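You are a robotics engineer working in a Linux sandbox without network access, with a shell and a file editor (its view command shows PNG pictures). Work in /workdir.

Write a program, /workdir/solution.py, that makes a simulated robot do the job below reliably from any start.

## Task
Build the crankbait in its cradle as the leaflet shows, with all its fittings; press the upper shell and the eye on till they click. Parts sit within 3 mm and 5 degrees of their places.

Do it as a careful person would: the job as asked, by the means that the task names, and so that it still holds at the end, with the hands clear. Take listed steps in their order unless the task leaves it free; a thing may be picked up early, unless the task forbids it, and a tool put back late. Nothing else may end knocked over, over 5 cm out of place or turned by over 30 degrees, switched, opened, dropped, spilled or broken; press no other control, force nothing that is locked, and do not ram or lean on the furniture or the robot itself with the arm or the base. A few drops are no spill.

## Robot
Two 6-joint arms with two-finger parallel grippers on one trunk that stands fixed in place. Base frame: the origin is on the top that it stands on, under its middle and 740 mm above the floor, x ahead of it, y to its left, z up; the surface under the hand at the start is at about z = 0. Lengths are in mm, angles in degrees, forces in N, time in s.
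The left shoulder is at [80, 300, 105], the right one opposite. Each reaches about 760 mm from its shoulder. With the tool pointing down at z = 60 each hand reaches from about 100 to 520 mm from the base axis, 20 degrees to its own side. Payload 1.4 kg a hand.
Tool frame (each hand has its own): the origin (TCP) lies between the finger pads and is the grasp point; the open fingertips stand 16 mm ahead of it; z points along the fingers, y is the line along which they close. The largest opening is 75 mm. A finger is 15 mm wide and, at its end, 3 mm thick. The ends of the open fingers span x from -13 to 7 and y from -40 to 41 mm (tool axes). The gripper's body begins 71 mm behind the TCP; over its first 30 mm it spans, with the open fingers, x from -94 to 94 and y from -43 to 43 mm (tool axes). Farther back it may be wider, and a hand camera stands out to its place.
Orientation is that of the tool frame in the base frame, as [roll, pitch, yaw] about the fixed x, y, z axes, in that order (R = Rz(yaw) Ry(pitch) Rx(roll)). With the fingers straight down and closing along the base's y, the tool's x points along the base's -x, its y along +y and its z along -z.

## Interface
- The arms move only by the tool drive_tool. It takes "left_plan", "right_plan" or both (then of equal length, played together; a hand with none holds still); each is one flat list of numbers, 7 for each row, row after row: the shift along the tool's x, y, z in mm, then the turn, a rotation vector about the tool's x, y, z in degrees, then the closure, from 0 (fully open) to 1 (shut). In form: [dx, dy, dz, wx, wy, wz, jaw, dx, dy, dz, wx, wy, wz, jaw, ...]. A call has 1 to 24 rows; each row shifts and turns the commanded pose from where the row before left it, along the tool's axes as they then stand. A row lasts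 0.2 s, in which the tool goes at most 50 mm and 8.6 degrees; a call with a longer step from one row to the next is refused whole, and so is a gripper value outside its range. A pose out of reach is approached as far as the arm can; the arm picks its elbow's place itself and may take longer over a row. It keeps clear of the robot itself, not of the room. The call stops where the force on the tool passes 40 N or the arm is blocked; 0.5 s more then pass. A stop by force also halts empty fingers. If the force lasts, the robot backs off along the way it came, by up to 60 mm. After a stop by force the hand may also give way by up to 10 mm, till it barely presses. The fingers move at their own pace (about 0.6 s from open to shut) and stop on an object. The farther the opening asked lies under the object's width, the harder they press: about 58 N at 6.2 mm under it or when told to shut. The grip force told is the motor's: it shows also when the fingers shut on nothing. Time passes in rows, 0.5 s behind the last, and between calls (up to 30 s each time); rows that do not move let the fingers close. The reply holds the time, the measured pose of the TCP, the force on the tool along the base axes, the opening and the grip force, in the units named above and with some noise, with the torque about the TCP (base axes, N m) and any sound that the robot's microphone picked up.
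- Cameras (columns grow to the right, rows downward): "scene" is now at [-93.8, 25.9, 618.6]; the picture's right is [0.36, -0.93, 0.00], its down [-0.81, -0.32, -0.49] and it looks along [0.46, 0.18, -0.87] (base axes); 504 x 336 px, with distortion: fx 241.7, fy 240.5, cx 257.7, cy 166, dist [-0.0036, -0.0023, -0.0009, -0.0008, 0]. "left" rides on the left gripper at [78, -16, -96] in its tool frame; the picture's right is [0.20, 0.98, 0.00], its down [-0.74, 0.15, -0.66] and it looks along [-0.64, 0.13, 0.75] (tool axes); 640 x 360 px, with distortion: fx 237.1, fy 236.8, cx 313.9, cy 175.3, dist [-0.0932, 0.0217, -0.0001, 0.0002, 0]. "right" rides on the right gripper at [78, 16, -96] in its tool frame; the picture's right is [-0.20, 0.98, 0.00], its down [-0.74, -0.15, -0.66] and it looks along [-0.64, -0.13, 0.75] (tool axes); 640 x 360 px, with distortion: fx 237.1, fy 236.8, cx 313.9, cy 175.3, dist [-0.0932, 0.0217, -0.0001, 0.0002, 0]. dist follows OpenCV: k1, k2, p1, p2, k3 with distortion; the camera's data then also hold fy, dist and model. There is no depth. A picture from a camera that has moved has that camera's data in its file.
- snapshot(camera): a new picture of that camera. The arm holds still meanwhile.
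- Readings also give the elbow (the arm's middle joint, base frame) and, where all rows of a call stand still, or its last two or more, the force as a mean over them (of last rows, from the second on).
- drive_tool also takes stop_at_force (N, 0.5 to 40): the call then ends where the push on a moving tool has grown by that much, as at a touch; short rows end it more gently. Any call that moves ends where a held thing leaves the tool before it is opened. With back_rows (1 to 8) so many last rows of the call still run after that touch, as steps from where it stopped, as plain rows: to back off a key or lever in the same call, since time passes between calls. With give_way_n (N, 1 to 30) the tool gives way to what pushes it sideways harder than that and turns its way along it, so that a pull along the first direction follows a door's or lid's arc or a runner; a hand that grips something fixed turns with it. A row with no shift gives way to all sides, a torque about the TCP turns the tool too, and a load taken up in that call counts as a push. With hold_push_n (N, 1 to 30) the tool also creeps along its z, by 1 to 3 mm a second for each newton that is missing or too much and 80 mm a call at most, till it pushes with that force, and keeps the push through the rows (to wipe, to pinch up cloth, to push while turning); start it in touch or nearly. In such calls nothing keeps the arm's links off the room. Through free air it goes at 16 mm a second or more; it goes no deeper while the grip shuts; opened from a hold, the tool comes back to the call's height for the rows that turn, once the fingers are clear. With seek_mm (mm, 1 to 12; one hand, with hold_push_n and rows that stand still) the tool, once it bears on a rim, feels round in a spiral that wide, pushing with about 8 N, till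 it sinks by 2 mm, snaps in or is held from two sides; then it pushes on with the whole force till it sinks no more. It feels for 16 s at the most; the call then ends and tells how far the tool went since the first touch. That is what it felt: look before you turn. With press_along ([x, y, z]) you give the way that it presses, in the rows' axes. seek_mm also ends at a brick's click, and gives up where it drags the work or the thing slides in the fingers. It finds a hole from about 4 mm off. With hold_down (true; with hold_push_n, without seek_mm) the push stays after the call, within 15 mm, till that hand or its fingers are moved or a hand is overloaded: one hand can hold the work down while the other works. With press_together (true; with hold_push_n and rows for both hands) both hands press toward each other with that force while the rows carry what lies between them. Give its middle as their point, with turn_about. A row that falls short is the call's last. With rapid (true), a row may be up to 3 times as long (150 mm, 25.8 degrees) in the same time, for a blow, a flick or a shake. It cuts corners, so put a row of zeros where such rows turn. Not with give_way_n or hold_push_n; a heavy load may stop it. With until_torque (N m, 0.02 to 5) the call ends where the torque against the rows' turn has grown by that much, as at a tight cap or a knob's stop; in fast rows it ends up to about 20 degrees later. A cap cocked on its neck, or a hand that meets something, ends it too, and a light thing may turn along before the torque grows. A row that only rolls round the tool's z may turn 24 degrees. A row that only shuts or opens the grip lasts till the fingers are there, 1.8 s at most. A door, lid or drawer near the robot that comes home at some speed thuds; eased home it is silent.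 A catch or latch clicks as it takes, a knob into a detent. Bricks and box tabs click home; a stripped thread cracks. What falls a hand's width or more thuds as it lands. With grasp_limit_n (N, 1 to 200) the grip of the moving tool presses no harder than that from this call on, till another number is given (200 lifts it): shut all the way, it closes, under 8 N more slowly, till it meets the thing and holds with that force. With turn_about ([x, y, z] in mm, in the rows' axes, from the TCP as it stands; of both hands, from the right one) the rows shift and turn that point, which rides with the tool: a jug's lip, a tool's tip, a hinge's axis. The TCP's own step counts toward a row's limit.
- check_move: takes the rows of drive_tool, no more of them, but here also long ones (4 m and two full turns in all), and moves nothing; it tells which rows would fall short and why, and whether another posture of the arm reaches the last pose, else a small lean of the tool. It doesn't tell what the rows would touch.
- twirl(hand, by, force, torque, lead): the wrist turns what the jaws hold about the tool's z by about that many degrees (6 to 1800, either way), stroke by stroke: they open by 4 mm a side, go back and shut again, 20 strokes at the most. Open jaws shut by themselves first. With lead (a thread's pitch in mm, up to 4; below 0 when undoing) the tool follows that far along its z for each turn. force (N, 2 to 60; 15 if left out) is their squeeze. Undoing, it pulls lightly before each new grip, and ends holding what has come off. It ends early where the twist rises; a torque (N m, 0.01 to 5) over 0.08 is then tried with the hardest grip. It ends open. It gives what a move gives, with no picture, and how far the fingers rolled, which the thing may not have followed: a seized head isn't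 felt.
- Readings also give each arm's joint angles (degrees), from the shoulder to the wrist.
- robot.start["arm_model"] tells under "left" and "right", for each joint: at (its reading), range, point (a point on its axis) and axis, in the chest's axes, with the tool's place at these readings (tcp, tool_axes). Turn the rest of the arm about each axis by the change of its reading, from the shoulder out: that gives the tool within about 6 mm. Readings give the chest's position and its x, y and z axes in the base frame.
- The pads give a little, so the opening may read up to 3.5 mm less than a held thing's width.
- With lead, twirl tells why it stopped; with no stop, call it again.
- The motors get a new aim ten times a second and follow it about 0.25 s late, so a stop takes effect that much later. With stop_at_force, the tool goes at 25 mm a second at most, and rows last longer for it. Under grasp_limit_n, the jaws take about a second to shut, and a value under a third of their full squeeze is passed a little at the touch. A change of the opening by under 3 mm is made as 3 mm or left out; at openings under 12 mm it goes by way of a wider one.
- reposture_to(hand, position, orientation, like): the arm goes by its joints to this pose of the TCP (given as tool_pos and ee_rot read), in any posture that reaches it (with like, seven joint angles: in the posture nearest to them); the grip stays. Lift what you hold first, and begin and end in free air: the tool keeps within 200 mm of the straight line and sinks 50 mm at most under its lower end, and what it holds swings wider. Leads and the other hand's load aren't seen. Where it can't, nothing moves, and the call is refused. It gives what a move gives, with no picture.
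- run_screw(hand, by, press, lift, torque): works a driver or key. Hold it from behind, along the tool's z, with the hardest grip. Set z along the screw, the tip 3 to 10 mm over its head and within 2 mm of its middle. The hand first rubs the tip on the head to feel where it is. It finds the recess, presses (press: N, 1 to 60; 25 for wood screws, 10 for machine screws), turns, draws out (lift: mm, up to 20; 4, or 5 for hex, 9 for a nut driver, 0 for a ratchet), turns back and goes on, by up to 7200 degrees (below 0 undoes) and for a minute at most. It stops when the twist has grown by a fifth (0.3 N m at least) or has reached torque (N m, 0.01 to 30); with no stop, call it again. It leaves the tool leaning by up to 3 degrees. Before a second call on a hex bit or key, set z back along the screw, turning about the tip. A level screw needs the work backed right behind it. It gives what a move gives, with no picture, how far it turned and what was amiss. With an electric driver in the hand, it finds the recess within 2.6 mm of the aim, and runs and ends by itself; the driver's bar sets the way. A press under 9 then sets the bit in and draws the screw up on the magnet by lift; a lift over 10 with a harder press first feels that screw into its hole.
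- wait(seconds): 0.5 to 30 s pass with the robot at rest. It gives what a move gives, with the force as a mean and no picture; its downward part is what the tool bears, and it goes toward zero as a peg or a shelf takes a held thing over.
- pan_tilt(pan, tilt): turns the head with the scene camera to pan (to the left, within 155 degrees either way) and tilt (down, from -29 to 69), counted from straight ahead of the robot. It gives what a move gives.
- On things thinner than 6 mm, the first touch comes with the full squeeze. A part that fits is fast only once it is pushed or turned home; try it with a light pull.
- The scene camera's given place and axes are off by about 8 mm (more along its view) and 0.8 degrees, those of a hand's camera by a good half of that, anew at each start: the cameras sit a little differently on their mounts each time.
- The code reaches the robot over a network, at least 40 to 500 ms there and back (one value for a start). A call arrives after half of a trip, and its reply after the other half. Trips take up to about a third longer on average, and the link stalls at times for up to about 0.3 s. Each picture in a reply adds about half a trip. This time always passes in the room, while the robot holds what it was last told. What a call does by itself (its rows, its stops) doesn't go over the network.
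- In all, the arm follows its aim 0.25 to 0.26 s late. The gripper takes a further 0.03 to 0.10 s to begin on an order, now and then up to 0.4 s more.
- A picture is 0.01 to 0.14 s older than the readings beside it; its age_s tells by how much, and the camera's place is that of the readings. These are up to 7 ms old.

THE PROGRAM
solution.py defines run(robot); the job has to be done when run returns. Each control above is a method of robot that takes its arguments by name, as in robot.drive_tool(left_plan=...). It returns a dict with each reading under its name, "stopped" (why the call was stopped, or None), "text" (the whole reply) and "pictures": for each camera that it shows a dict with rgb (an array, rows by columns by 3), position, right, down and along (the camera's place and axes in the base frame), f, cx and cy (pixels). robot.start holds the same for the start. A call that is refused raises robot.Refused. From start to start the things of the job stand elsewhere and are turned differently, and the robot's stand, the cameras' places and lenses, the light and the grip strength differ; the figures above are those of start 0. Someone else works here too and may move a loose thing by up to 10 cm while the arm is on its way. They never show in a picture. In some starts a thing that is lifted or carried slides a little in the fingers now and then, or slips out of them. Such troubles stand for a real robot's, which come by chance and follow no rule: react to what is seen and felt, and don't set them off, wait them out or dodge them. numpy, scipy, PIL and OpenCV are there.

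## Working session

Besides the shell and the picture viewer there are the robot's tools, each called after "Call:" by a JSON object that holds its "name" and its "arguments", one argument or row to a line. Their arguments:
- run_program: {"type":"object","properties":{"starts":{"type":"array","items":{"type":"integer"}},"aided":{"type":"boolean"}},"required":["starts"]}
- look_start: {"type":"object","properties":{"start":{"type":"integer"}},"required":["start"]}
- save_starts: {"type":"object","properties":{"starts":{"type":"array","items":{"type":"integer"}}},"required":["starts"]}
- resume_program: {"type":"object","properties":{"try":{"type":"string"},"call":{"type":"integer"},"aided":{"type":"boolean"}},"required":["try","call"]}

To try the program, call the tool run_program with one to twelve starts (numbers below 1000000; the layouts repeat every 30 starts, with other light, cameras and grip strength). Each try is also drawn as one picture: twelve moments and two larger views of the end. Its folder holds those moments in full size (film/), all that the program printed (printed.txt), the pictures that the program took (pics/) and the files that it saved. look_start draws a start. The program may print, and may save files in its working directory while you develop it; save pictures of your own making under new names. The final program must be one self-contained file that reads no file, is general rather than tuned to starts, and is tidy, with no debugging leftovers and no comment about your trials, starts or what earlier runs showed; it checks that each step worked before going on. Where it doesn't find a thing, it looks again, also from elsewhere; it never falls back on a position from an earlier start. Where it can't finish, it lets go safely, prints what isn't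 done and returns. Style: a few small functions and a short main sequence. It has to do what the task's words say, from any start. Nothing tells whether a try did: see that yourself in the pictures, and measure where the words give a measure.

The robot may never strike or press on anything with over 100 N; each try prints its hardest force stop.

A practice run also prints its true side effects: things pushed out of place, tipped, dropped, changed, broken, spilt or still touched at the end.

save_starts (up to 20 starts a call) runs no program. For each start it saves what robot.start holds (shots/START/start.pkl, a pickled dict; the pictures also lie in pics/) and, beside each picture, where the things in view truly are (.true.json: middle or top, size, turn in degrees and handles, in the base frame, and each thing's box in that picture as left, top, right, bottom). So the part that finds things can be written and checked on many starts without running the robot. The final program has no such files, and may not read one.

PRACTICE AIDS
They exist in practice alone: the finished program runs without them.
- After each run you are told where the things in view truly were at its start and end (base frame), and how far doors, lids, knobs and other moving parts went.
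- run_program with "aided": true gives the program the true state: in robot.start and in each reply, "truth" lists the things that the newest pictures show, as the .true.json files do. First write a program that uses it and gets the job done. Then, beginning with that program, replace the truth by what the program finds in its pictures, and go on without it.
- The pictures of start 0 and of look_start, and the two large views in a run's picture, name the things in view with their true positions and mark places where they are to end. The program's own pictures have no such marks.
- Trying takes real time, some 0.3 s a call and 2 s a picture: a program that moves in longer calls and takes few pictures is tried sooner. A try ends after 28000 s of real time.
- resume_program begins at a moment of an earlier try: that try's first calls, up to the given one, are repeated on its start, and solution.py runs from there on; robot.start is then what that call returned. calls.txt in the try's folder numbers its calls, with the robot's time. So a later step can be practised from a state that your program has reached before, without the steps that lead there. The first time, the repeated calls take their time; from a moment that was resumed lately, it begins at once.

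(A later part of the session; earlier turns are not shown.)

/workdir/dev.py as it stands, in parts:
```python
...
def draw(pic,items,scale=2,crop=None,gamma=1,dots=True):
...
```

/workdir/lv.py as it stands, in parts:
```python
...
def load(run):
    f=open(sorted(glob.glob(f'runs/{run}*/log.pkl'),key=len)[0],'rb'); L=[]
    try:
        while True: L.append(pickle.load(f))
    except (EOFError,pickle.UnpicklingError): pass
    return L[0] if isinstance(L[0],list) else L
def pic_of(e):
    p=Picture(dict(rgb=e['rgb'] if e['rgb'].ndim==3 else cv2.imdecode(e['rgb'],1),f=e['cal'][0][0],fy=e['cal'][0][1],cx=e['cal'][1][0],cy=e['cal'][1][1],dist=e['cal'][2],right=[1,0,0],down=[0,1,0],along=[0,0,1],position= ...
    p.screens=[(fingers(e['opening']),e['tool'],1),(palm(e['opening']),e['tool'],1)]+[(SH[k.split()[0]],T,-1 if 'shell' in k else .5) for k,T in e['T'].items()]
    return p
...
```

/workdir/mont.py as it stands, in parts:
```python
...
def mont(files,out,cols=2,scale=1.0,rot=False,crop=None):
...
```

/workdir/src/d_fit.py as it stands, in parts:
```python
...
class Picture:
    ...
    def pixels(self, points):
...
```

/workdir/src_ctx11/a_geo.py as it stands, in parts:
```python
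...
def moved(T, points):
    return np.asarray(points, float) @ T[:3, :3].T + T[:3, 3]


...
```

View /workdir/v/a.png

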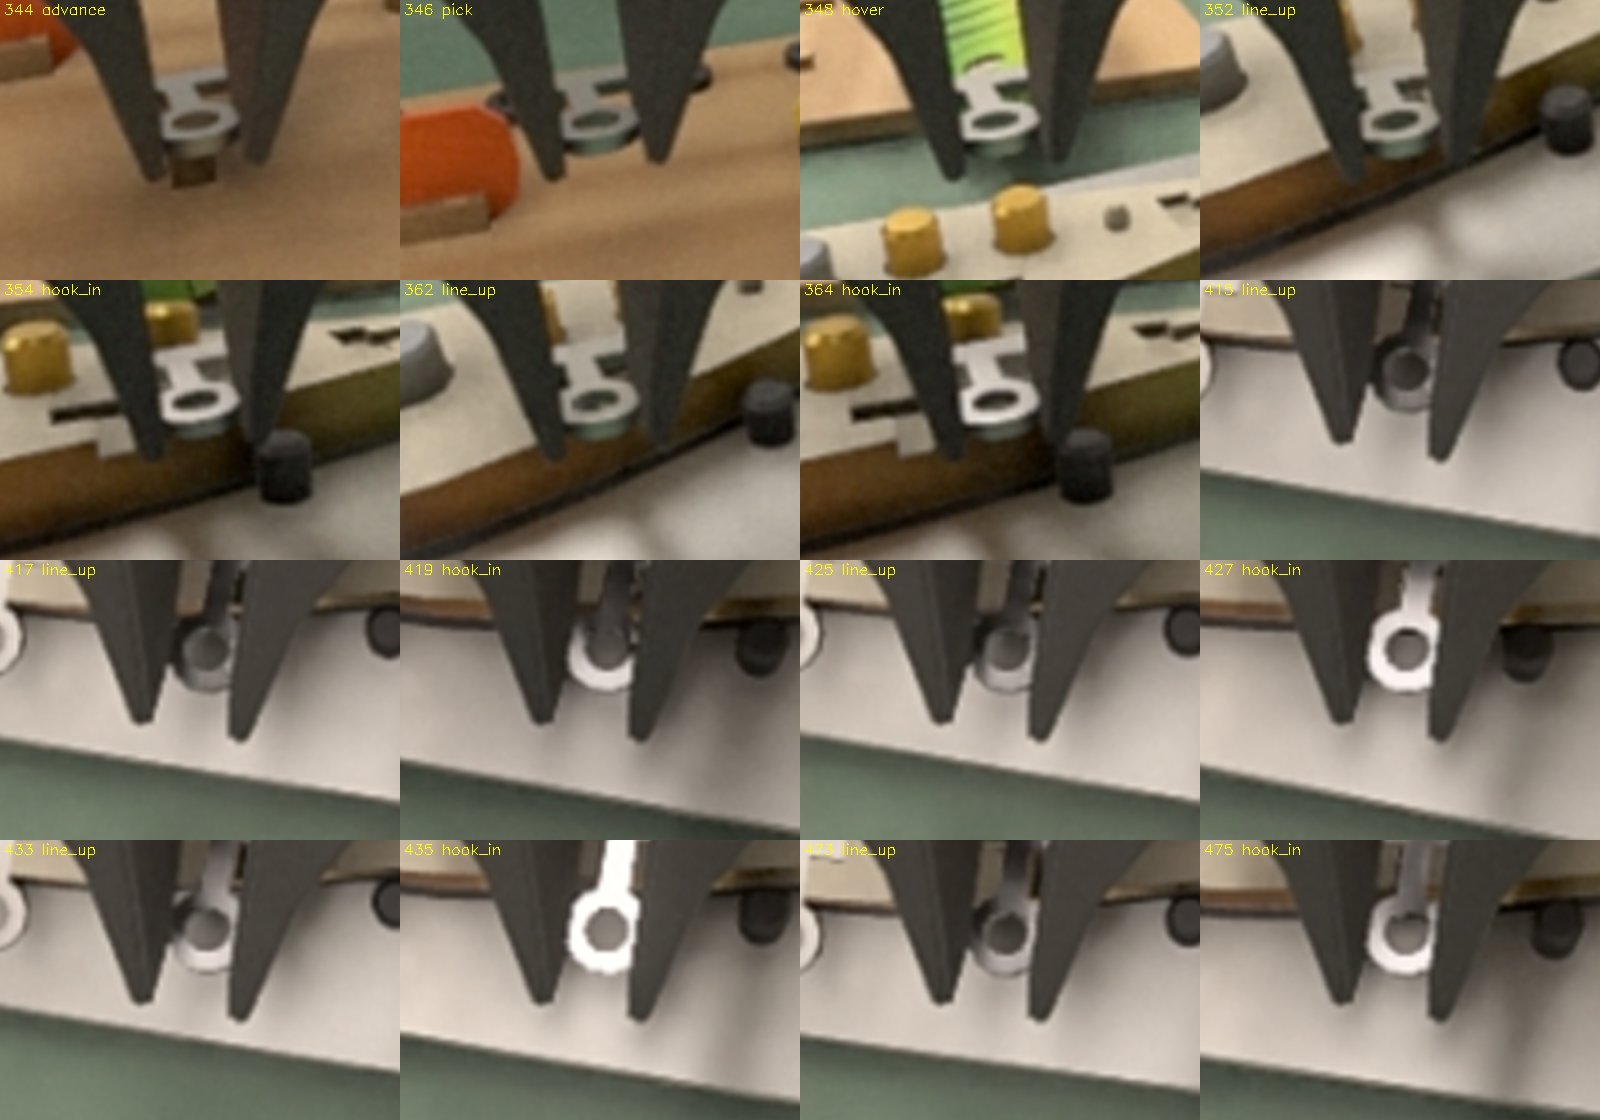

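```bash
cd /workdir; python3 lv.py 024_start30 367 424 v | cut -c1-190 | head -80
```

```text
#367 hanger 2 view<seated<g l tip [289.5 110.1  87.6] o23.1 F-0.9 cbl fit [296.4 116.1  20.6] y-48.7 t3.9 s0.83 n332 true [294, 115, 22] y-47 t0
  >> seated True
#371 lip refit<pick<advance r tip [362.5 -42.4  71.7] o14.5 F-1.3 cbl fit [364.8 -29.7  26. ] y-91.9 t0.0 s0.83 n179 true [371, -48, 26] y-91 t0
#373 lip refit<pick<advance r tip [364.5 -45.6  44.9] o14.5 F-0.5 cbl fit [364.8 -29.4  26. ] y-92.0 t0.1 s0.80 n179 true [371, -48, 26] y-91 t0
#377 lip pick<advance<advance r tip [364.9 -45.   28.1] o1.5 F-0.3 cbl 
#379 lip track<pick<advance r tip [365.7 -44.1  61.5] o1.5 F-0.6 cb fit [366.4 -28.5  59.3] y-92.5 t0.9 s0.88 n105 true [373, -47, 59] y-92 t0
#381 lip track<set_down<g r tip [179.5   9.3  38. ] o1.5 F0.3 cbl fit [193.    1.4  35.9] y149.8 t0.1 s0.91 n104 true [178, 17, 36] y151 t1
#383 lip track<set_down<g r tip [177.2   8.3  19.2] o1.5 F-0.6 cl fit [190.8   0.4  17.2] y149.7 t0.6 s0.95 n104 true [175, 16, 17] y151 t1
  >> set_down 
#389 lip view<examine<find r tip [185.8  -0.5  52. ] o13.2 F-1.1 cbl fit [193.8 -12.9   7.4] y153.6 t89.6 s0.22 n176 true [174, 17, 14] y151 t0
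#391 lip view<examine<find r tip [163.4  25.8  51.9] o13.2 F-1.1 cl fit [189.2   1.4  14. ] y150.7 t0.3 s0.95 n169 true [174, 17, 14] y151 t0
#395 lip refit<pick<advance l tip [181.2  -0.6  62.4] o15.0 F1.2 cl fit [189.1   1.6  14. ] y150.8 t0.0 s0.60 n181 true [174, 17, 14] y151 t0
#399 lip refit<pick<advance l tip [174.9   9.3  34.3] o15.0 F-0.1 cl fit [189.7   1.6  14. ] y151.0 t0.0 s0.60 n180 true [174, 17, 14] y151 t0
#402 lip pick<advance<advance l tip [174.    9.6  16.7] o1.5 F1.6 cl 
#404 lip track<pick<advance l tip [175.    7.9  51.7] o1.5 F-0.7 cl fit [190.5  -0.7  49.2] y151.0 t0.8 s0.86 n97 true [175, 15, 49] y152 t1
#406 lip track<hover<insert l tip [221.8 177.   57.7] o1.5 F1.2 cbl fit [239.8 176.6  54.1] y177.7 t1.4 s0.78 n97 true [219, 182, 57] y178 t1
#409 lip track<watch<line_up l tip [225.4 174.4  41.8] o1.5 F0.1 cbl fit [247.8 173.4  49.1] y168.7 t33.8 s0.92 n77 true [223, 180, 41] y179 t11
#413 lip track<watch<line_up l tip [222.5 170.   43. ] o1.5 F-0.7 cl fit [238.8 173.   41.7] y-178.5 t12.0 s0.51 n89 true [221, 175, 46] y-176 t37
#417 lip track<watch<line_up l tip [223.7 169.8  40.2] o1.5 F-0.3 cl fit [239.6 170.2  34.1] y179.1 t13.3 s0.50 n96 true [222, 175, 43] y-176 t37
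#421 lip track<watch<line_up l tip [221.7 170.2  39.1] o1.5 F0.1 cl fit [237.5 170.8  32.3] y179.4 t13.9 s0.54 n96 true [220, 175, 42] y-176 t38
#423 lip track<watch<hook_in l tip [224.3 159.   31.4] o1.5 F3.8 cbl fit [238.2 158.2  19.7] y177.6 t28.7 s0.69 n97 true [223, 164, 34] y177 t35
  >> hook_in False [-2.3 13.5  2.5] q [ 22.  28. 103.  79.  73.  13.]
```

View /workdir/v/a.png

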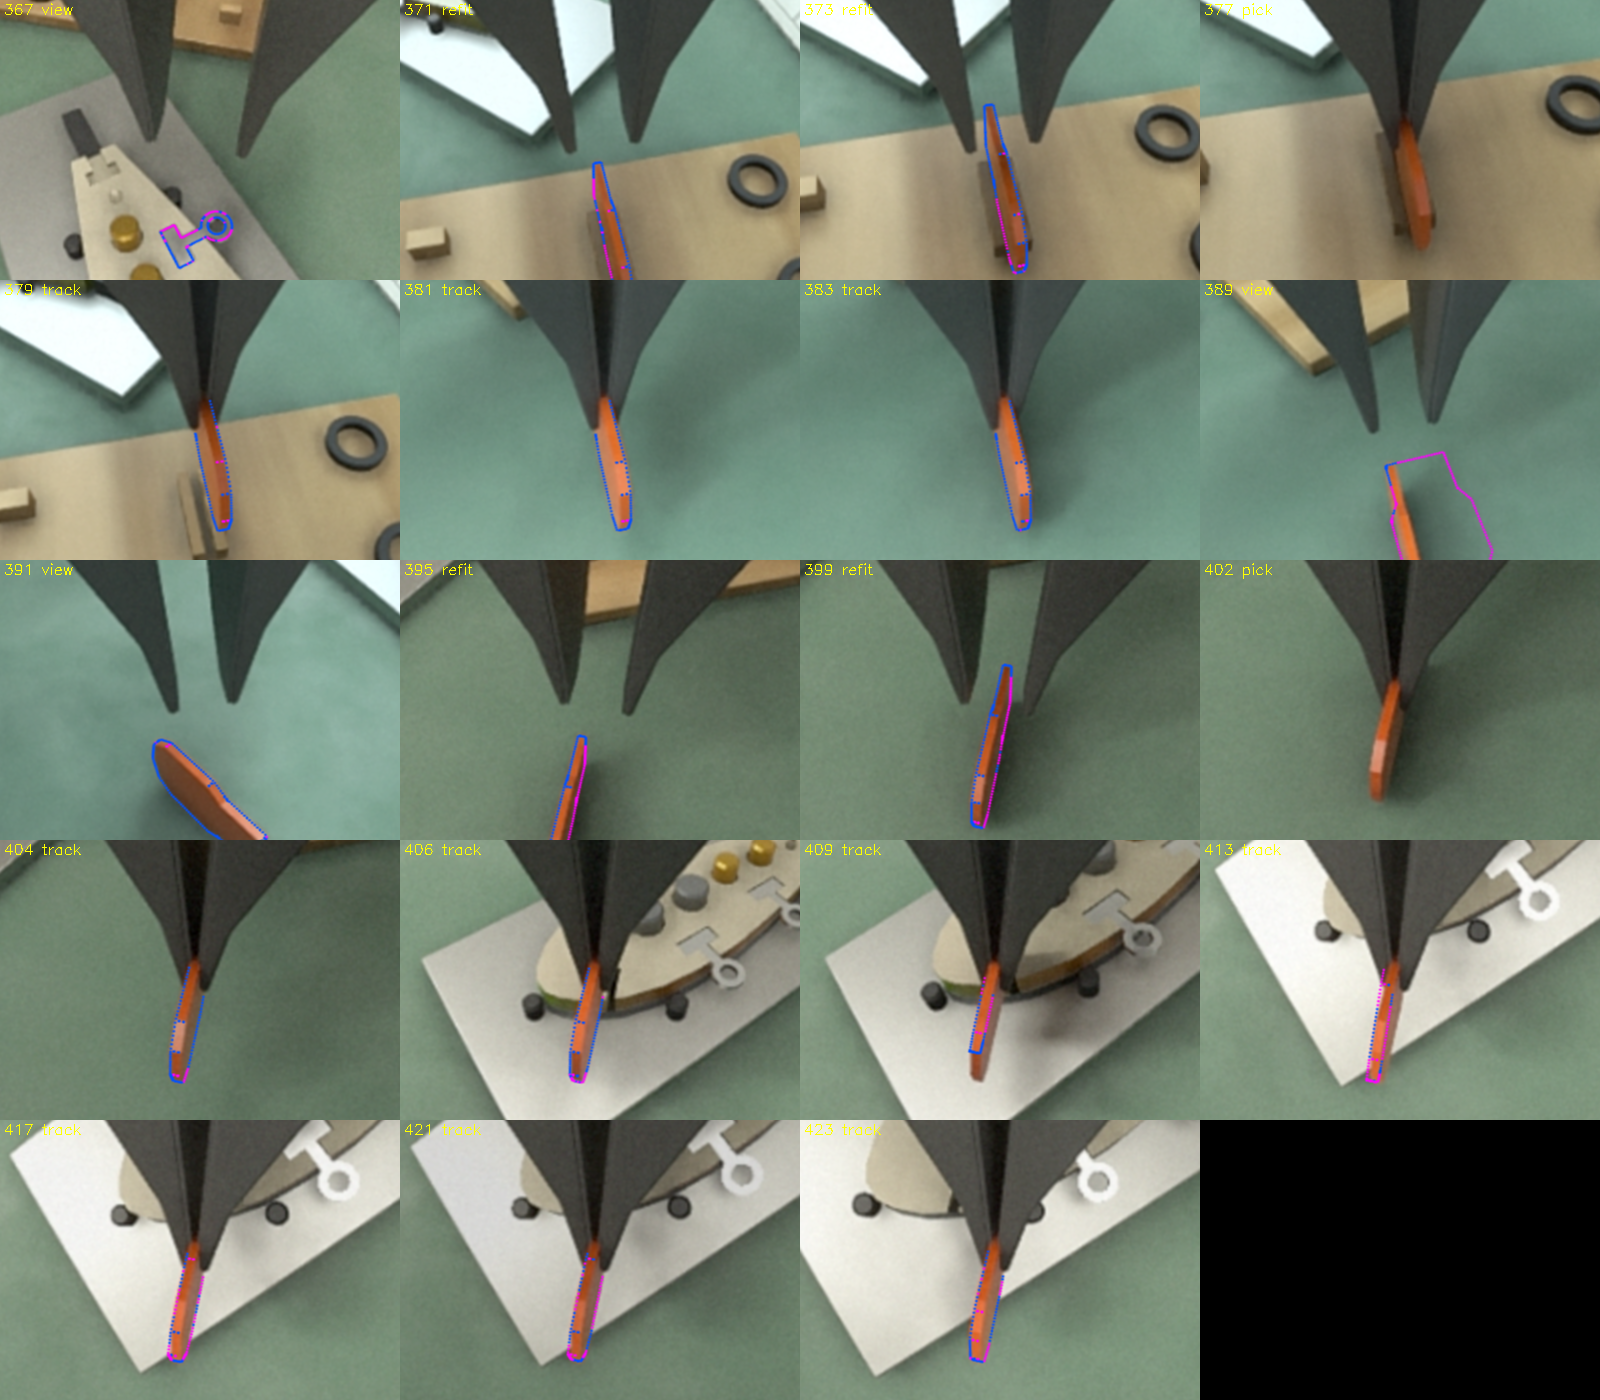

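```bash
cd /workdir; python3 lv.py 024_start37 483 496 c | cut -c1-190 | head -30;  python3 lv.py 024_start37 525 548 c | cut -c1-190 | head -30; python3 - <<'EOF'
from lv import *
L=load('024_start37'); ims=[]
for e in L:
    if e['kind']=='look' and (484<=e['n']<=500 or 526<=e['n']<=545):
        p=pic_of(e); last={}
        for f in e['fits']:
            if f[0] and f[2]>.2: last[f[0][0]]=f[1]
        c=p.pixels(moved(e['tool'],[0,0,26])); im=draw(p,[(globals()[k],T) for k,T in last.items()],2,(c,200,140),.8); cv2.putText(im,'%d %s'%(e['n'],e['where'].split('<')[1]),(3,14),0,.5,(0,255,255),1); ims.append(im)
mont(ims,'v/a.png',4)
EOF
```

```text
     #483 drive_tool left 1 t 1112.4 [290.0, 175.7, 96.9] F [1.4, -0.4, 0.7] open 14.9 0.0 
     #484 drive_tool left 21 t 1117.5 [358.5, -95.6, 83.7] F [1.7, -0.6, 0.7] open 14.9 0.1 
#485 lip refit<pick<advance l tip [ 355.8 -108.7   66.9] o14.9 F0.7 cbl fit [367.4 -97.   26. ] y-121.5 t0.1 s0.82 n125 true [351, -115, 26] y-122 t0
     #486 drive_tool left 13 t 1121.9 [355.5, -100.5, 63.2] F [-1.1, -0.2, 0.3] open 14.9 0.1 
     #487 drive_tool left 12 t 1124.9 [354.5, -98.1, 59.1] F [3.1, -1.3, 2.1] open 14.9 0.0 
     #488 drive_tool left 12 t 1128.0 [353.7, -96.4, 59.4] F [-2.8, 0.9, -0.4] open 14.9 0.0 
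#489 lip refit<pick<advance l tip [ 349.9 -109.5   42.3] o14.9 F-0.4 cbl fit [367.  -98.4  26. ] y-121.2 t0.1 s0.52 n88 true [350, -117, 26] y-120 t0
     #490 drive_tool left 5 t 1130.9 [355.3, -98.6, 55.2] F [1.3, 1.2, 4.7] open 14.6 0.1 
     #491 drive_tool left 5 t 1132.5 [355.3, -98.6, 55.2] F [3.7, 0.0, 6.1] open 14.6 0.0 
     #492 drive_tool left 5 t 1134.2 [355.2, -98.7, 55.0] F [3.2, 0.3, 5.7] open 14.6 0.0 
     #493 drive_tool left 1 t 1135.2 [358.3, -101.1, 54.9] F [2.7, -1.6, 3.0] open 0.0 43.8 
     #494 drive_tool left 2 t 1136.3 [357.2, -100.3, 55.4] F [2.9, -1.1, 2.5] open 0.0 44.4 
     #495 drive_tool left 7 t 1138.3 [352.1, -95.6, 81.1] F [-3.2, 1.7, -1.1] open 11.9 0.1 
     #496 drive_tool left 7 t 1140.5 [347.2, -91.6, 105.3] F [4.0, -2.6, 0.8] open 11.9 0.0 
     #525 drive_tool left 1 t 1210.4 [304.4, 392.3, 541.1] F [-0.6, -1.3, -0.2] open 55.6 0.0 
     #526 drive_tool right 22 t 1215.8 [304.3, -389.6, 540.4] F [0.4, 0.6, 2.0] open 14.0 0.0 
     #527 drive_tool left 24 t 1221.7 [234.0, -169.1, 72.4] F [-0.3, 0.3, 1.0] open 55.6 0.0 
#528 fin refit<pick<advance l tip [ 229.7 -186.    57.9] o55.6 F1.0 b fit [ 261.8 -143.4   22. ] y-122.2 t0.0 s0.91 n208 true [242, -167, 23] y-122 t0
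     #529 drive_tool left 13 t 1225.8 [230.7, -168.7, 46.1] F [2.4, -4.5, 0.3] open 55.6 0.0 
     #530 drive_tool left 13 t 1229.1 [234.7, -168.9, 48.2] F [-0.9, 1.4, -0.6] open 55.6 0.0 
     #531 drive_tool left 12 t 1232.1 [233.9, -168.7, 47.6] F [1.7, -1.5, -0.3] open 55.6 0.1 
#532 fin refit<pick<advance l tip [ 228.  -185.4   32.1] o55.6 F-0.3 b fit [ 261.8 -143.3   22. ] y-122.2 t0.1 s0.88 n206 true [242, -167, 23] y-122 t0
     #533 drive_tool left 5 t 1234.9 [234.7, -169.8, 35.0] F [0.1, 1.3, 0.4] open 55.6 0.0 
     #534 drive_tool left 1 t 1236.4 [241.3, -174.8, 43.2] F [-0.8, 2.1, 0.6] open 0.0 56.1 
     #535 drive_tool left 2 t 1237.4 [241.0, -175.1, 43.8] F [2.1, -2.3, 3.1] open 0.0 57.1 
     #536 drive_tool left 7 t 1239.5 [238.5, -168.6, 69.4] F [1.5, -1.4, -0.5] open 11.9 0.0 
     #537 drive_tool left 7 t 1241.7 [237.0, -161.8, 100.6] F [-5.2, 6.9, -2.2] open 11.9 0.0 
     #538 drive_tool left 23 t 1248.0 [274.3, -120.7, 79.0] F [0.6, -0.4, 0.1] open 11.9 0.1 
#539 fin view<examine<find l tip [ 268.6 -135.1   60.4] o11.9 F0.1 cb fit [ 262.1 -208.7   13.7] y110.0 t0.2 s0.14 n216 true [251, -158, 28] y-125 t81
     #540 drive_tool left 14 t 1256.9 [234.5, -134.0, 92.9] F [1.2, -3.2, 0.8] open 11.9 0.2 
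#541 fin view<examine<find l tip [ 237.7 -150.4   76.7] o11.9 F0.8 b fit [ 286.2 -209.6   18.4] y121.8 t7.4 s0.38 n177 true [251, -158, 28] y-125 t81
     #542 drive_tool left 17 t 1265.6 [361.0, 52.4, 167.0] F [-0.1, -1.1, 0.3] open 11.9 0.0 
#543 fin view<survey<take_stock l tip [361.7  39.2 151.2] o11.9 F0.3 cbl 
     #544 drive_tool left 13 t 1270.9 [263.7, 447.9, 174.8] F [1.4, 1.4, 1.2] open 11.9 0.0 
#545 fin view<survey<take_stock l tip [268.6 449.3 160.4] o11.9 F1.2 cl 
     #546 drive_tool left 7 t 1274.8 [454.0, 337.6, 170.2] F [-4.5, -1.8, -1.7] open 11.9 0.1 
#547 fin view<survey<take_stock l tip [461.2 330.6 155.9] o11.9 F-1.7 cl 
     #548 drive_tool left 13 t 1279.8 [115.3, 482.5, 141.9] F [0.4, 1.2, 0.6] open 11.9 0.0 
```

View /workdir/v/a.png

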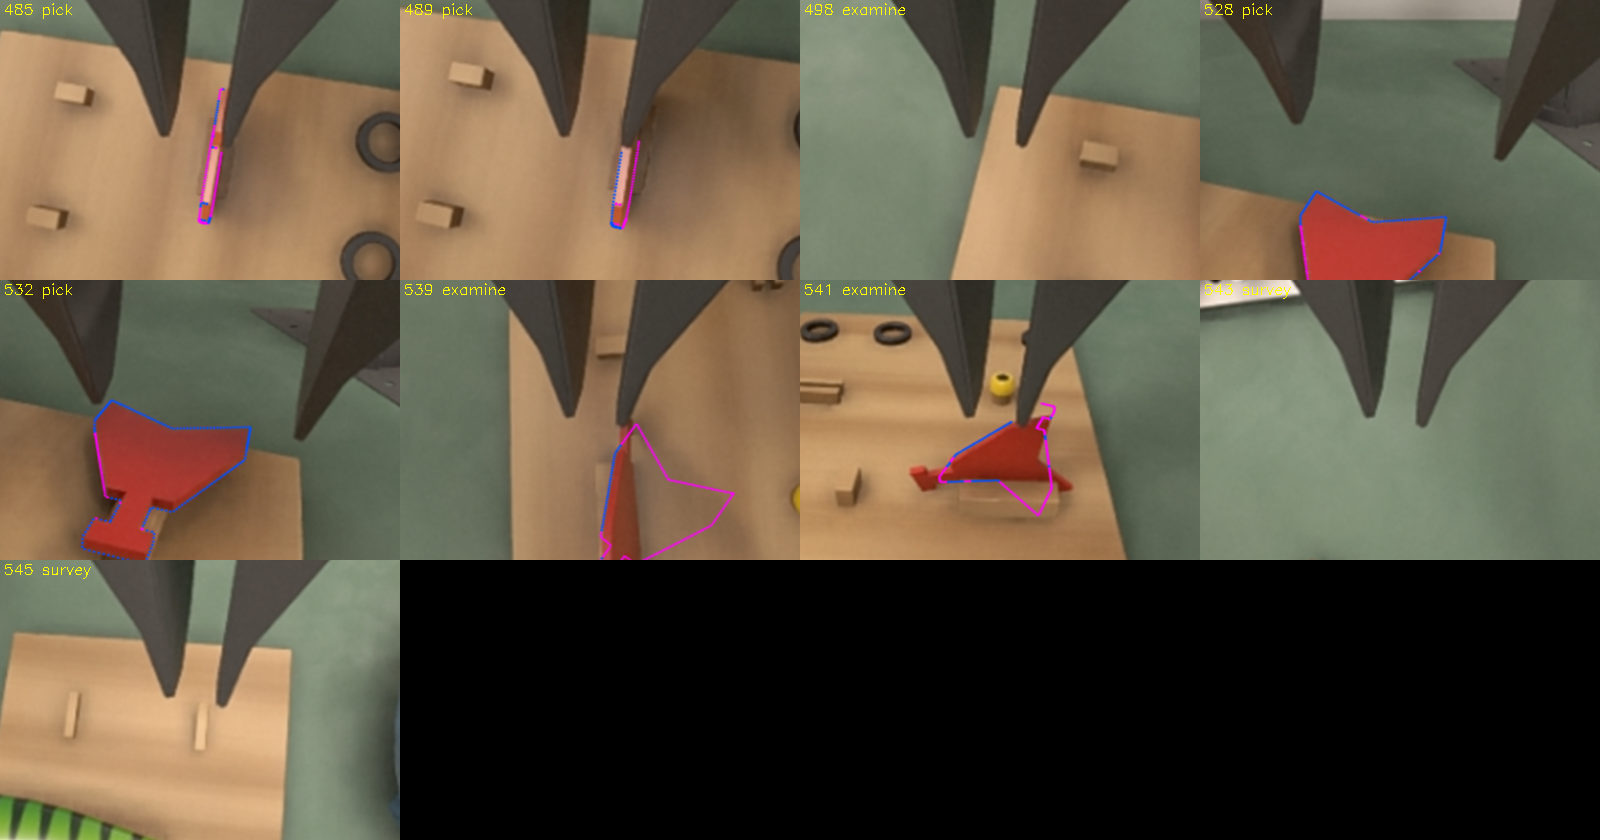

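```bash
cd /workdir && cp -r src src_ctx12 && wc -l src/*.py && cat src/a_geo.py src/d_fit.py
```

```text
   81 src/a_geo.py
  100 src/b_shape.py
  136 src/c_models.py
  217 src/d_fit.py
  268 src/e_arm.py
  161 src/f_parts.py
  107 src/g_bench.py
  171 src/h_plan.py
  311 src/i_find.py
  276 src/j_skills.py
  108 src/z_main.py
 1936 total
"""Builds the crankbait in its cradle, in the order of the leaflet.

Every thing is found by fitting its drawn shape to the edges in a hand camera's
picture. The arms are steered by those fits, since their own readings are off by
more than the half millimetre of play that the fittings have.
Lengths are in mm, angles in degrees; poses are 4 x 4 matrices.
"""
import contextlib
import functools
import itertools

import cv2
import numpy as np
from scipy.linalg import block_diag
from scipy.ndimage import gaussian_filter1d
from scipy.spatial import ConvexHull
from scipy.spatial.transform import Rotation

norm = np.linalg.norm
UP = np.array([0., 0., 1.])


class Trouble(Exception):
    """A step did not work."""


# ---------------------------------------------------------------- poses

def step(v):
    """The pose made of a shift v[:3] and a rotation vector v[3:]."""
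    T = np.eye(4)
    T[:3, :3] = cv2.Rodrigues(np.radians(np.array(v[3:], float)))[0]
    T[:3, 3] = v[:3]
    return T


def unstep(T):
    return np.r_[T[:3, 3], Rotation.from_matrix(T[:3, :3]).as_rotvec(degrees=True)]


def at(x=0., y=0., z=0., yaw=0.):
    return step([x, y, z, 0, 0, yaw])


def turn(x=0., y=0., z=0.):
    return step([0, 0, 0, x, y, z])


def frame(axes, origin):
    u, _, vt = np.linalg.svd(np.array(axes, float).T)
    T = at(*origin)
    T[:3, :3] = u @ vt
    return T


def inv(T):
    R = np.eye(4)
    R[:3, :3] = T[:3, :3].T
    R[:3, 3] = -T[:3, 3] @ T[:3, :3]
    return R


def moved(T, points):
    return np.asarray(points, float) @ T[:3, :3].T + T[:3, 3]


def unit(v):
    return v / (norm(v, axis=-1, keepdims=True) + 1e-12)


def yaw_of(T):
    return np.degrees(np.arctan2(T[1, 0], T[0, 0]))


def tilt_of(T):
    return np.degrees(np.arccos(np.clip(T[2, 2], -1, 1)))


def wrap(angle):
    return (angle + 180) % 360 - 180


# ---------------------------------------------------------------- fitting shapes to pictures

GLARE = 5


class Picture:
    """A picture, where its camera stood, and what stands in the way in it."""

    def __init__(self, data, camera=None):
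        self.rgb = data['rgb']
        self.focal = np.array([data['f'], data.get('fy', data['f'])])
        self.centre = np.array([data['cx'], data['cy']])
        self.lens = np.array(data.get('dist', np.zeros(5)), float)
        self.size = np.array(self.rgb.shape[1::-1])
        told = frame([data['right'], data['down'], data['along']], data['position'])
        self.camera = told if camera is None else camera
        self.screens, self.above = [], None

    @functools.lru_cache(2)
    def hues(self):
        """Each pixel's colour, counted from the mat's."""
        red, green, blue = cv2.split(np.log(cv2.GaussianBlur(np.float32(self.rgb), (0, 0), .7) + 8))
        hue = cv2.merge([red - green, blue - green])
        mat = within(hue, [(-.5, -.1), (-.4, .1)]) & (self.rgb[..., 1] > 40)
        hue -= np.median(hue[::3, ::3][mat[::3, ::3]], axis=0)
        hue[self.rgb[..., 1] > 238] = GLARE
        return hue

    @functools.lru_cache(4)
    def image(self, kind, soft=0):
        """The image to look for edges in: softened by so much, or else in linear light.

        Steel is told by its hue alone, and brass gets its colour back where it glares.
        """
        image = np.float32(self.rgb)
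        if kind == 'steel':
            image[:] = np.interp(self.hues()[..., 1:], (0, .2), (180, 220))
        elif kind == 'brass':
            glare = grown(np.interp(image[..., 1], (225, 242), (0, 1)), 1)
            image[..., 2] *= cv2.GaussianBlur(1 - glare, (0, 0), .7)
        return cv2.GaussianBlur(image, (0, 0), soft) if soft else cv2.pow(image / 255, 2.2)

    def likeness(self, shape, T, shifts=np.zeros((1, 2))):
        """The share of a shape that has its colour, at each shift. A tipped mirror has any, unless seen edge-on."""
        points = moved(T, shape.facing(T[2, :3]).inner)
        uv = self.pixels(points[self.shows(points, but=shape)])
        if shape.mirror and tilt_of(T) > 25:
            return np.full(len(shifts), float(unit(self.eye - T[:3, 3]) @ T[:3, 2] > .6))
        if shape.colour is None or len(uv) < 5:
            return np.ones(len(shifts))
        return within(sample(self.hues(), uv[:, None] + shifts), shape.colour).mean(0)

    @property
    def eye(self):
        return self.camera[:3, 3]

    def pixels(self, points):
        p = moved(inv(self.camera), points)
        depth = np.maximum(p[..., 2], 1e-3)
        x, y = np.clip(p[..., 0] / depth, -3, 3), np.clip(p[..., 1] / depth, -3, 3)
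        k1, k2, p1, p2, _ = self.lens
        r = x * x + y * y
        grow = 1 + k1 * r + k2 * r * r
        return np.stack([x * grow + 2 * p1 * x * y + p2 * (r + 2 * x * x),
                         y * grow + 2 * p2 * x * y + p1 * (r + 2 * y * y)], -1) * self.focal + self.centre

    def rays(self, pixels):
        K = np.diag([*self.focal, 1.])
        K[:2, 2] = self.centre
        flat = cv2.undistortPointsIter(np.array(pixels, float).reshape(-1, 1, 2), K, self.lens,
                                       None, None, (3, 30, 1e-6))[:, 0]
        return unit(np.c_[flat, np.ones(len(flat))] @ self.camera[:3, :3].T)

    def on_level(self, pixels, z):
        rays = self.rays(pixels)
        return self.eye + rays * (z - self.eye[2]) / np.minimum(rays[:, 2:], -1e-3)

    def shows(self, points, but=None, border=4):
        """Which points are in the frame and behind none of the screens."""
        uv = self.pixels(points)
        seen = ((uv > border) & (uv < self.size - 1 - border)).all(1)
        for shape, T, margin in self.screens:
            if shape is not but:
                seen &= ~shape.hides(moved(inv(T), self.eye), moved(inv(T), points), margin)
        return seen

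    def edges(self, shape, T):
        """A shape's visible edges: their points on it, pixels, normals and tints."""
        points, ways, tints = shape.facing(T[2, :3]).edges(moved(inv(T), self.eye))
        k = self.shows(moved(T, points), but=shape)
        uv = self.pixels(moved(T, points[k]))
        way = unit(self.pixels(moved(T, points[k] + .1 * ways[k])) - uv)
        return points[k], uv, np.c_[-way[:, 1], way[:, 0]], tints[k]


def within(hue, colour):
    """Which hues are of a colour; glare passes for that of a metal."""
    glare = (colour in (GREY, BRASS)) & (abs(hue[..., 1] - GLARE) < 3)
    return (cv2.inRange(hue, *np.transpose(colour)) > 0) | glare


def grown(image, radius):
    return cv2.dilate(image, cv2.getStructuringElement(cv2.MORPH_ELLIPSE, (2 * radius + 1,) * 2))


def sample(image, uv, how=cv2.INTER_LINEAR):
    return cv2.remap(image, np.ascontiguousarray(uv, np.float32), None, how, borderMode=cv2.BORDER_REPLICATE)


def contrast(slope, tints):
    """The strength of colour slopes (edge, place, colour) of the kind that the tints ask."""
    strength, free = (slope @ np.float32(unit(tints))[..., None])[..., 0], ~tints.any(1)
    strength[free] = np.sqrt(slope[free] ** 2 @ np.ones(3, np.float32))
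    return strength


def find_edges(image, uv, normals, tints, reach):
    """How far along each normal the edge truly lies, and how much to trust that."""
    s = np.arange(-reach - 3, reach + 3.01, .25)
    line = uv[:, None] + s[:, None] * normals[:, None]
    aside = normals[:, None, ::-1] * [.6, -.6]
    light = sum(sample(image, line + k * aside, cv2.INTER_CUBIC) for k in (-1, 0, 1)) / 3
    shade = np.maximum(light, 1e-6) ** (1 / 2.2) * 255
    strength = contrast(4 * gaussian_filter1d(shade, 2, axis=1, order=1), tints)
    peak = (strength >= np.roll(strength, 1, 1)) & (strength >= np.roll(strength, -1, 1)) & (abs(s) <= reach)
    rank = np.sqrt(np.maximum(strength, 0)) * np.exp(-.7 * (s / reach) ** 2) * peak
    k, rows = rank.argmax(1), np.arange(len(uv))
    slope = gaussian_filter1d(light, 2, axis=1, order=1)
    inside = shade[rows, np.maximum(k - 8, 0)] + 10
    kind = np.where(tints.any(1)[:, None], tints / inside ** 1.2, slope[rows, k])
    slope = np.maximum(np.einsum('ijk,ik->ij', slope, kind), 0) + 1e-15
    offset = s[k]
    for _ in range(4):
        weight = slope * np.exp(-.5 * (s - offset[:, None]) ** 2)
        offset = weight @ s / weight.sum(1)
    trust = np.clip((strength[rows, k] - 2.5) / 8, 0, 1) * peak[rows, k] * (abs(offset - s[k]) < 1)
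    glare = ((shade.min(2) > 250) & (abs(s - offset[:, None]) < 2)).any(1)
    return offset, trust * np.where(glare, .45, 1)


class Fit:
    """A pose, the share of the edges that bear it out, and how well it is known."""

    def __init__(self, T, score=0., count=0, cov=None):
        self.T, self.score, self.count, self.cov = T, score, count, cov


def best(fits):
    return max(fits, key=lambda found: found.score, default=Fit(None))


def spread(*sigmas):
    return np.diag(np.square(np.array(sigmas, float)))


def upright(T, *sigmas):
    """A spread along the base's axes, told in the axes of a pose."""
    R = block_diag(T[:3, :3], T[:3, :3])
    return R.T @ spread(*sigmas) @ R


def fit(views, T, cov, reaches=(4, 3, 2, 1.5), prior=None):
    """Moves a pose till its shape's edges lie on those in the views (picture, shape).

    One more unknown for each view takes up that all edges may seem a little too far out.
    """
    prior = T if prior is None else prior
    blur, bleeds = views[0][1].blur, np.eye(len(views))
    firmness = np.linalg.inv(block_diag(cov, views[0][1].bleed ** 2 * bleeds))
    for reach in reaches:
        J, miss, trust = [np.zeros((0, len(firmness)))], [[]], [[]]
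        for (picture, shape), bleed in zip(views, bleeds):
            points, uv, normals, tints = picture.edges(shape, T)
            if len(points):
                offset, weight = find_edges(picture.image(shape.kind), uv, normals, tints, reach + blur - 1)
                nudged = picture.pixels(moved(T, points[:, None] + .01 * np.eye(3)))
                pull = np.einsum('ijk,ik->ij', nudged - uv[:, None], normals) / .01
                J.append(np.c_[pull, np.radians(np.cross(points, pull)), np.tile(bleed, (len(uv), 1))])
                miss.append(offset)
                trust.append(weight)
        J, miss, trust = np.vstack(J), np.concatenate(miss), np.concatenate(trust)
        off, change = np.r_[unstep(inv(prior) @ T), 0 * bleeds[0]], np.zeros(len(firmness))
        for width in blur * np.geomspace(reach, max(.3, reach / 5), 5):
            weight = trust / (1 + ((miss - J @ change) / width) ** 2) ** 2 / (.4 * blur ** 2) ** 2
            H = J.T @ (weight[:, None] * J) + firmness
            change = np.linalg.solve(H, J.T @ (weight * miss) - firmness @ off)
        T = T @ step(change[:6])
    agree = np.minimum(1, 2 * trust) * np.exp(-((miss - J @ change) / (.8 * blur)) ** 4)
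    colour = min(1, 6 / blur ** 2 * max(picture.likeness(shape, T)[0] for picture, shape in views))
    return Fit(T, colour * agree.sum() / max(len(agree), views[0][1].least), len(agree), np.linalg.inv(H)[:6, :6])


def slide(picture, shape, T, reach):
    """The best shift of a shape across the picture, up to a reach in pixels: (score, pose)."""
    points, uv, normals, tints = picture.edges(shape, T)
    if len(points) < 10:
        return 0., T
    k = np.linspace(0, len(points) - 1, min(len(points), 120)).astype(int)
    uv, normals, tints = uv[k], normals[k], tints[k]
    stride = 1 if reach < 16 else 2
    s = np.arange(-reach, reach + 1, stride)
    shifts = np.stack(np.meshgrid(s, s), -1).reshape(-1, 2)
    soft = picture.image(shape.kind, .5 + .6 * stride)
    outer, inner = (sample(soft, np.float32(uv + side * normals)[:, None] + np.float32(shifts)) for side in (1, -1))
    score = np.tanh(contrast(outer - inner, tints) / 14).mean(0) - .05 * (shifts ** 2).sum(1) / reach ** 2
    score += .8 * np.minimum(picture.likeness(shape, T, shifts), .25)
    a, b = picture.rays([uv.mean(0), uv.mean(0) + shifts[score.argmax()]])
    return score.max(), at(*picture.eye) @ turn(*np.degrees(np.cross(a, b))) @ at(*-picture.eye) @ T


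def locate(picture, shape, guesses, cov, reach=12, keep=3):
    """The best fit of a shape near any of the guessed poses, with a spread in its own axes or sigmas in the base's."""
    slid = sorted(((*slide(picture, shape, T, reach), T) for T in guesses), key=lambda s: -s[0])
    fits = [(fit([(picture, shape)], T, cov if np.ndim(cov) == 2 else upright(guess, *cov), (6, 4, 3, 2, 1.5), guess), guess)
            for _, T, guess in slid[:keep]]
    return best([Fit(guesses[0], cov=np.eye(6)), *(found for found, guess in fits if found.T[2, :3] @ guess[2, :3] > .93)])
```

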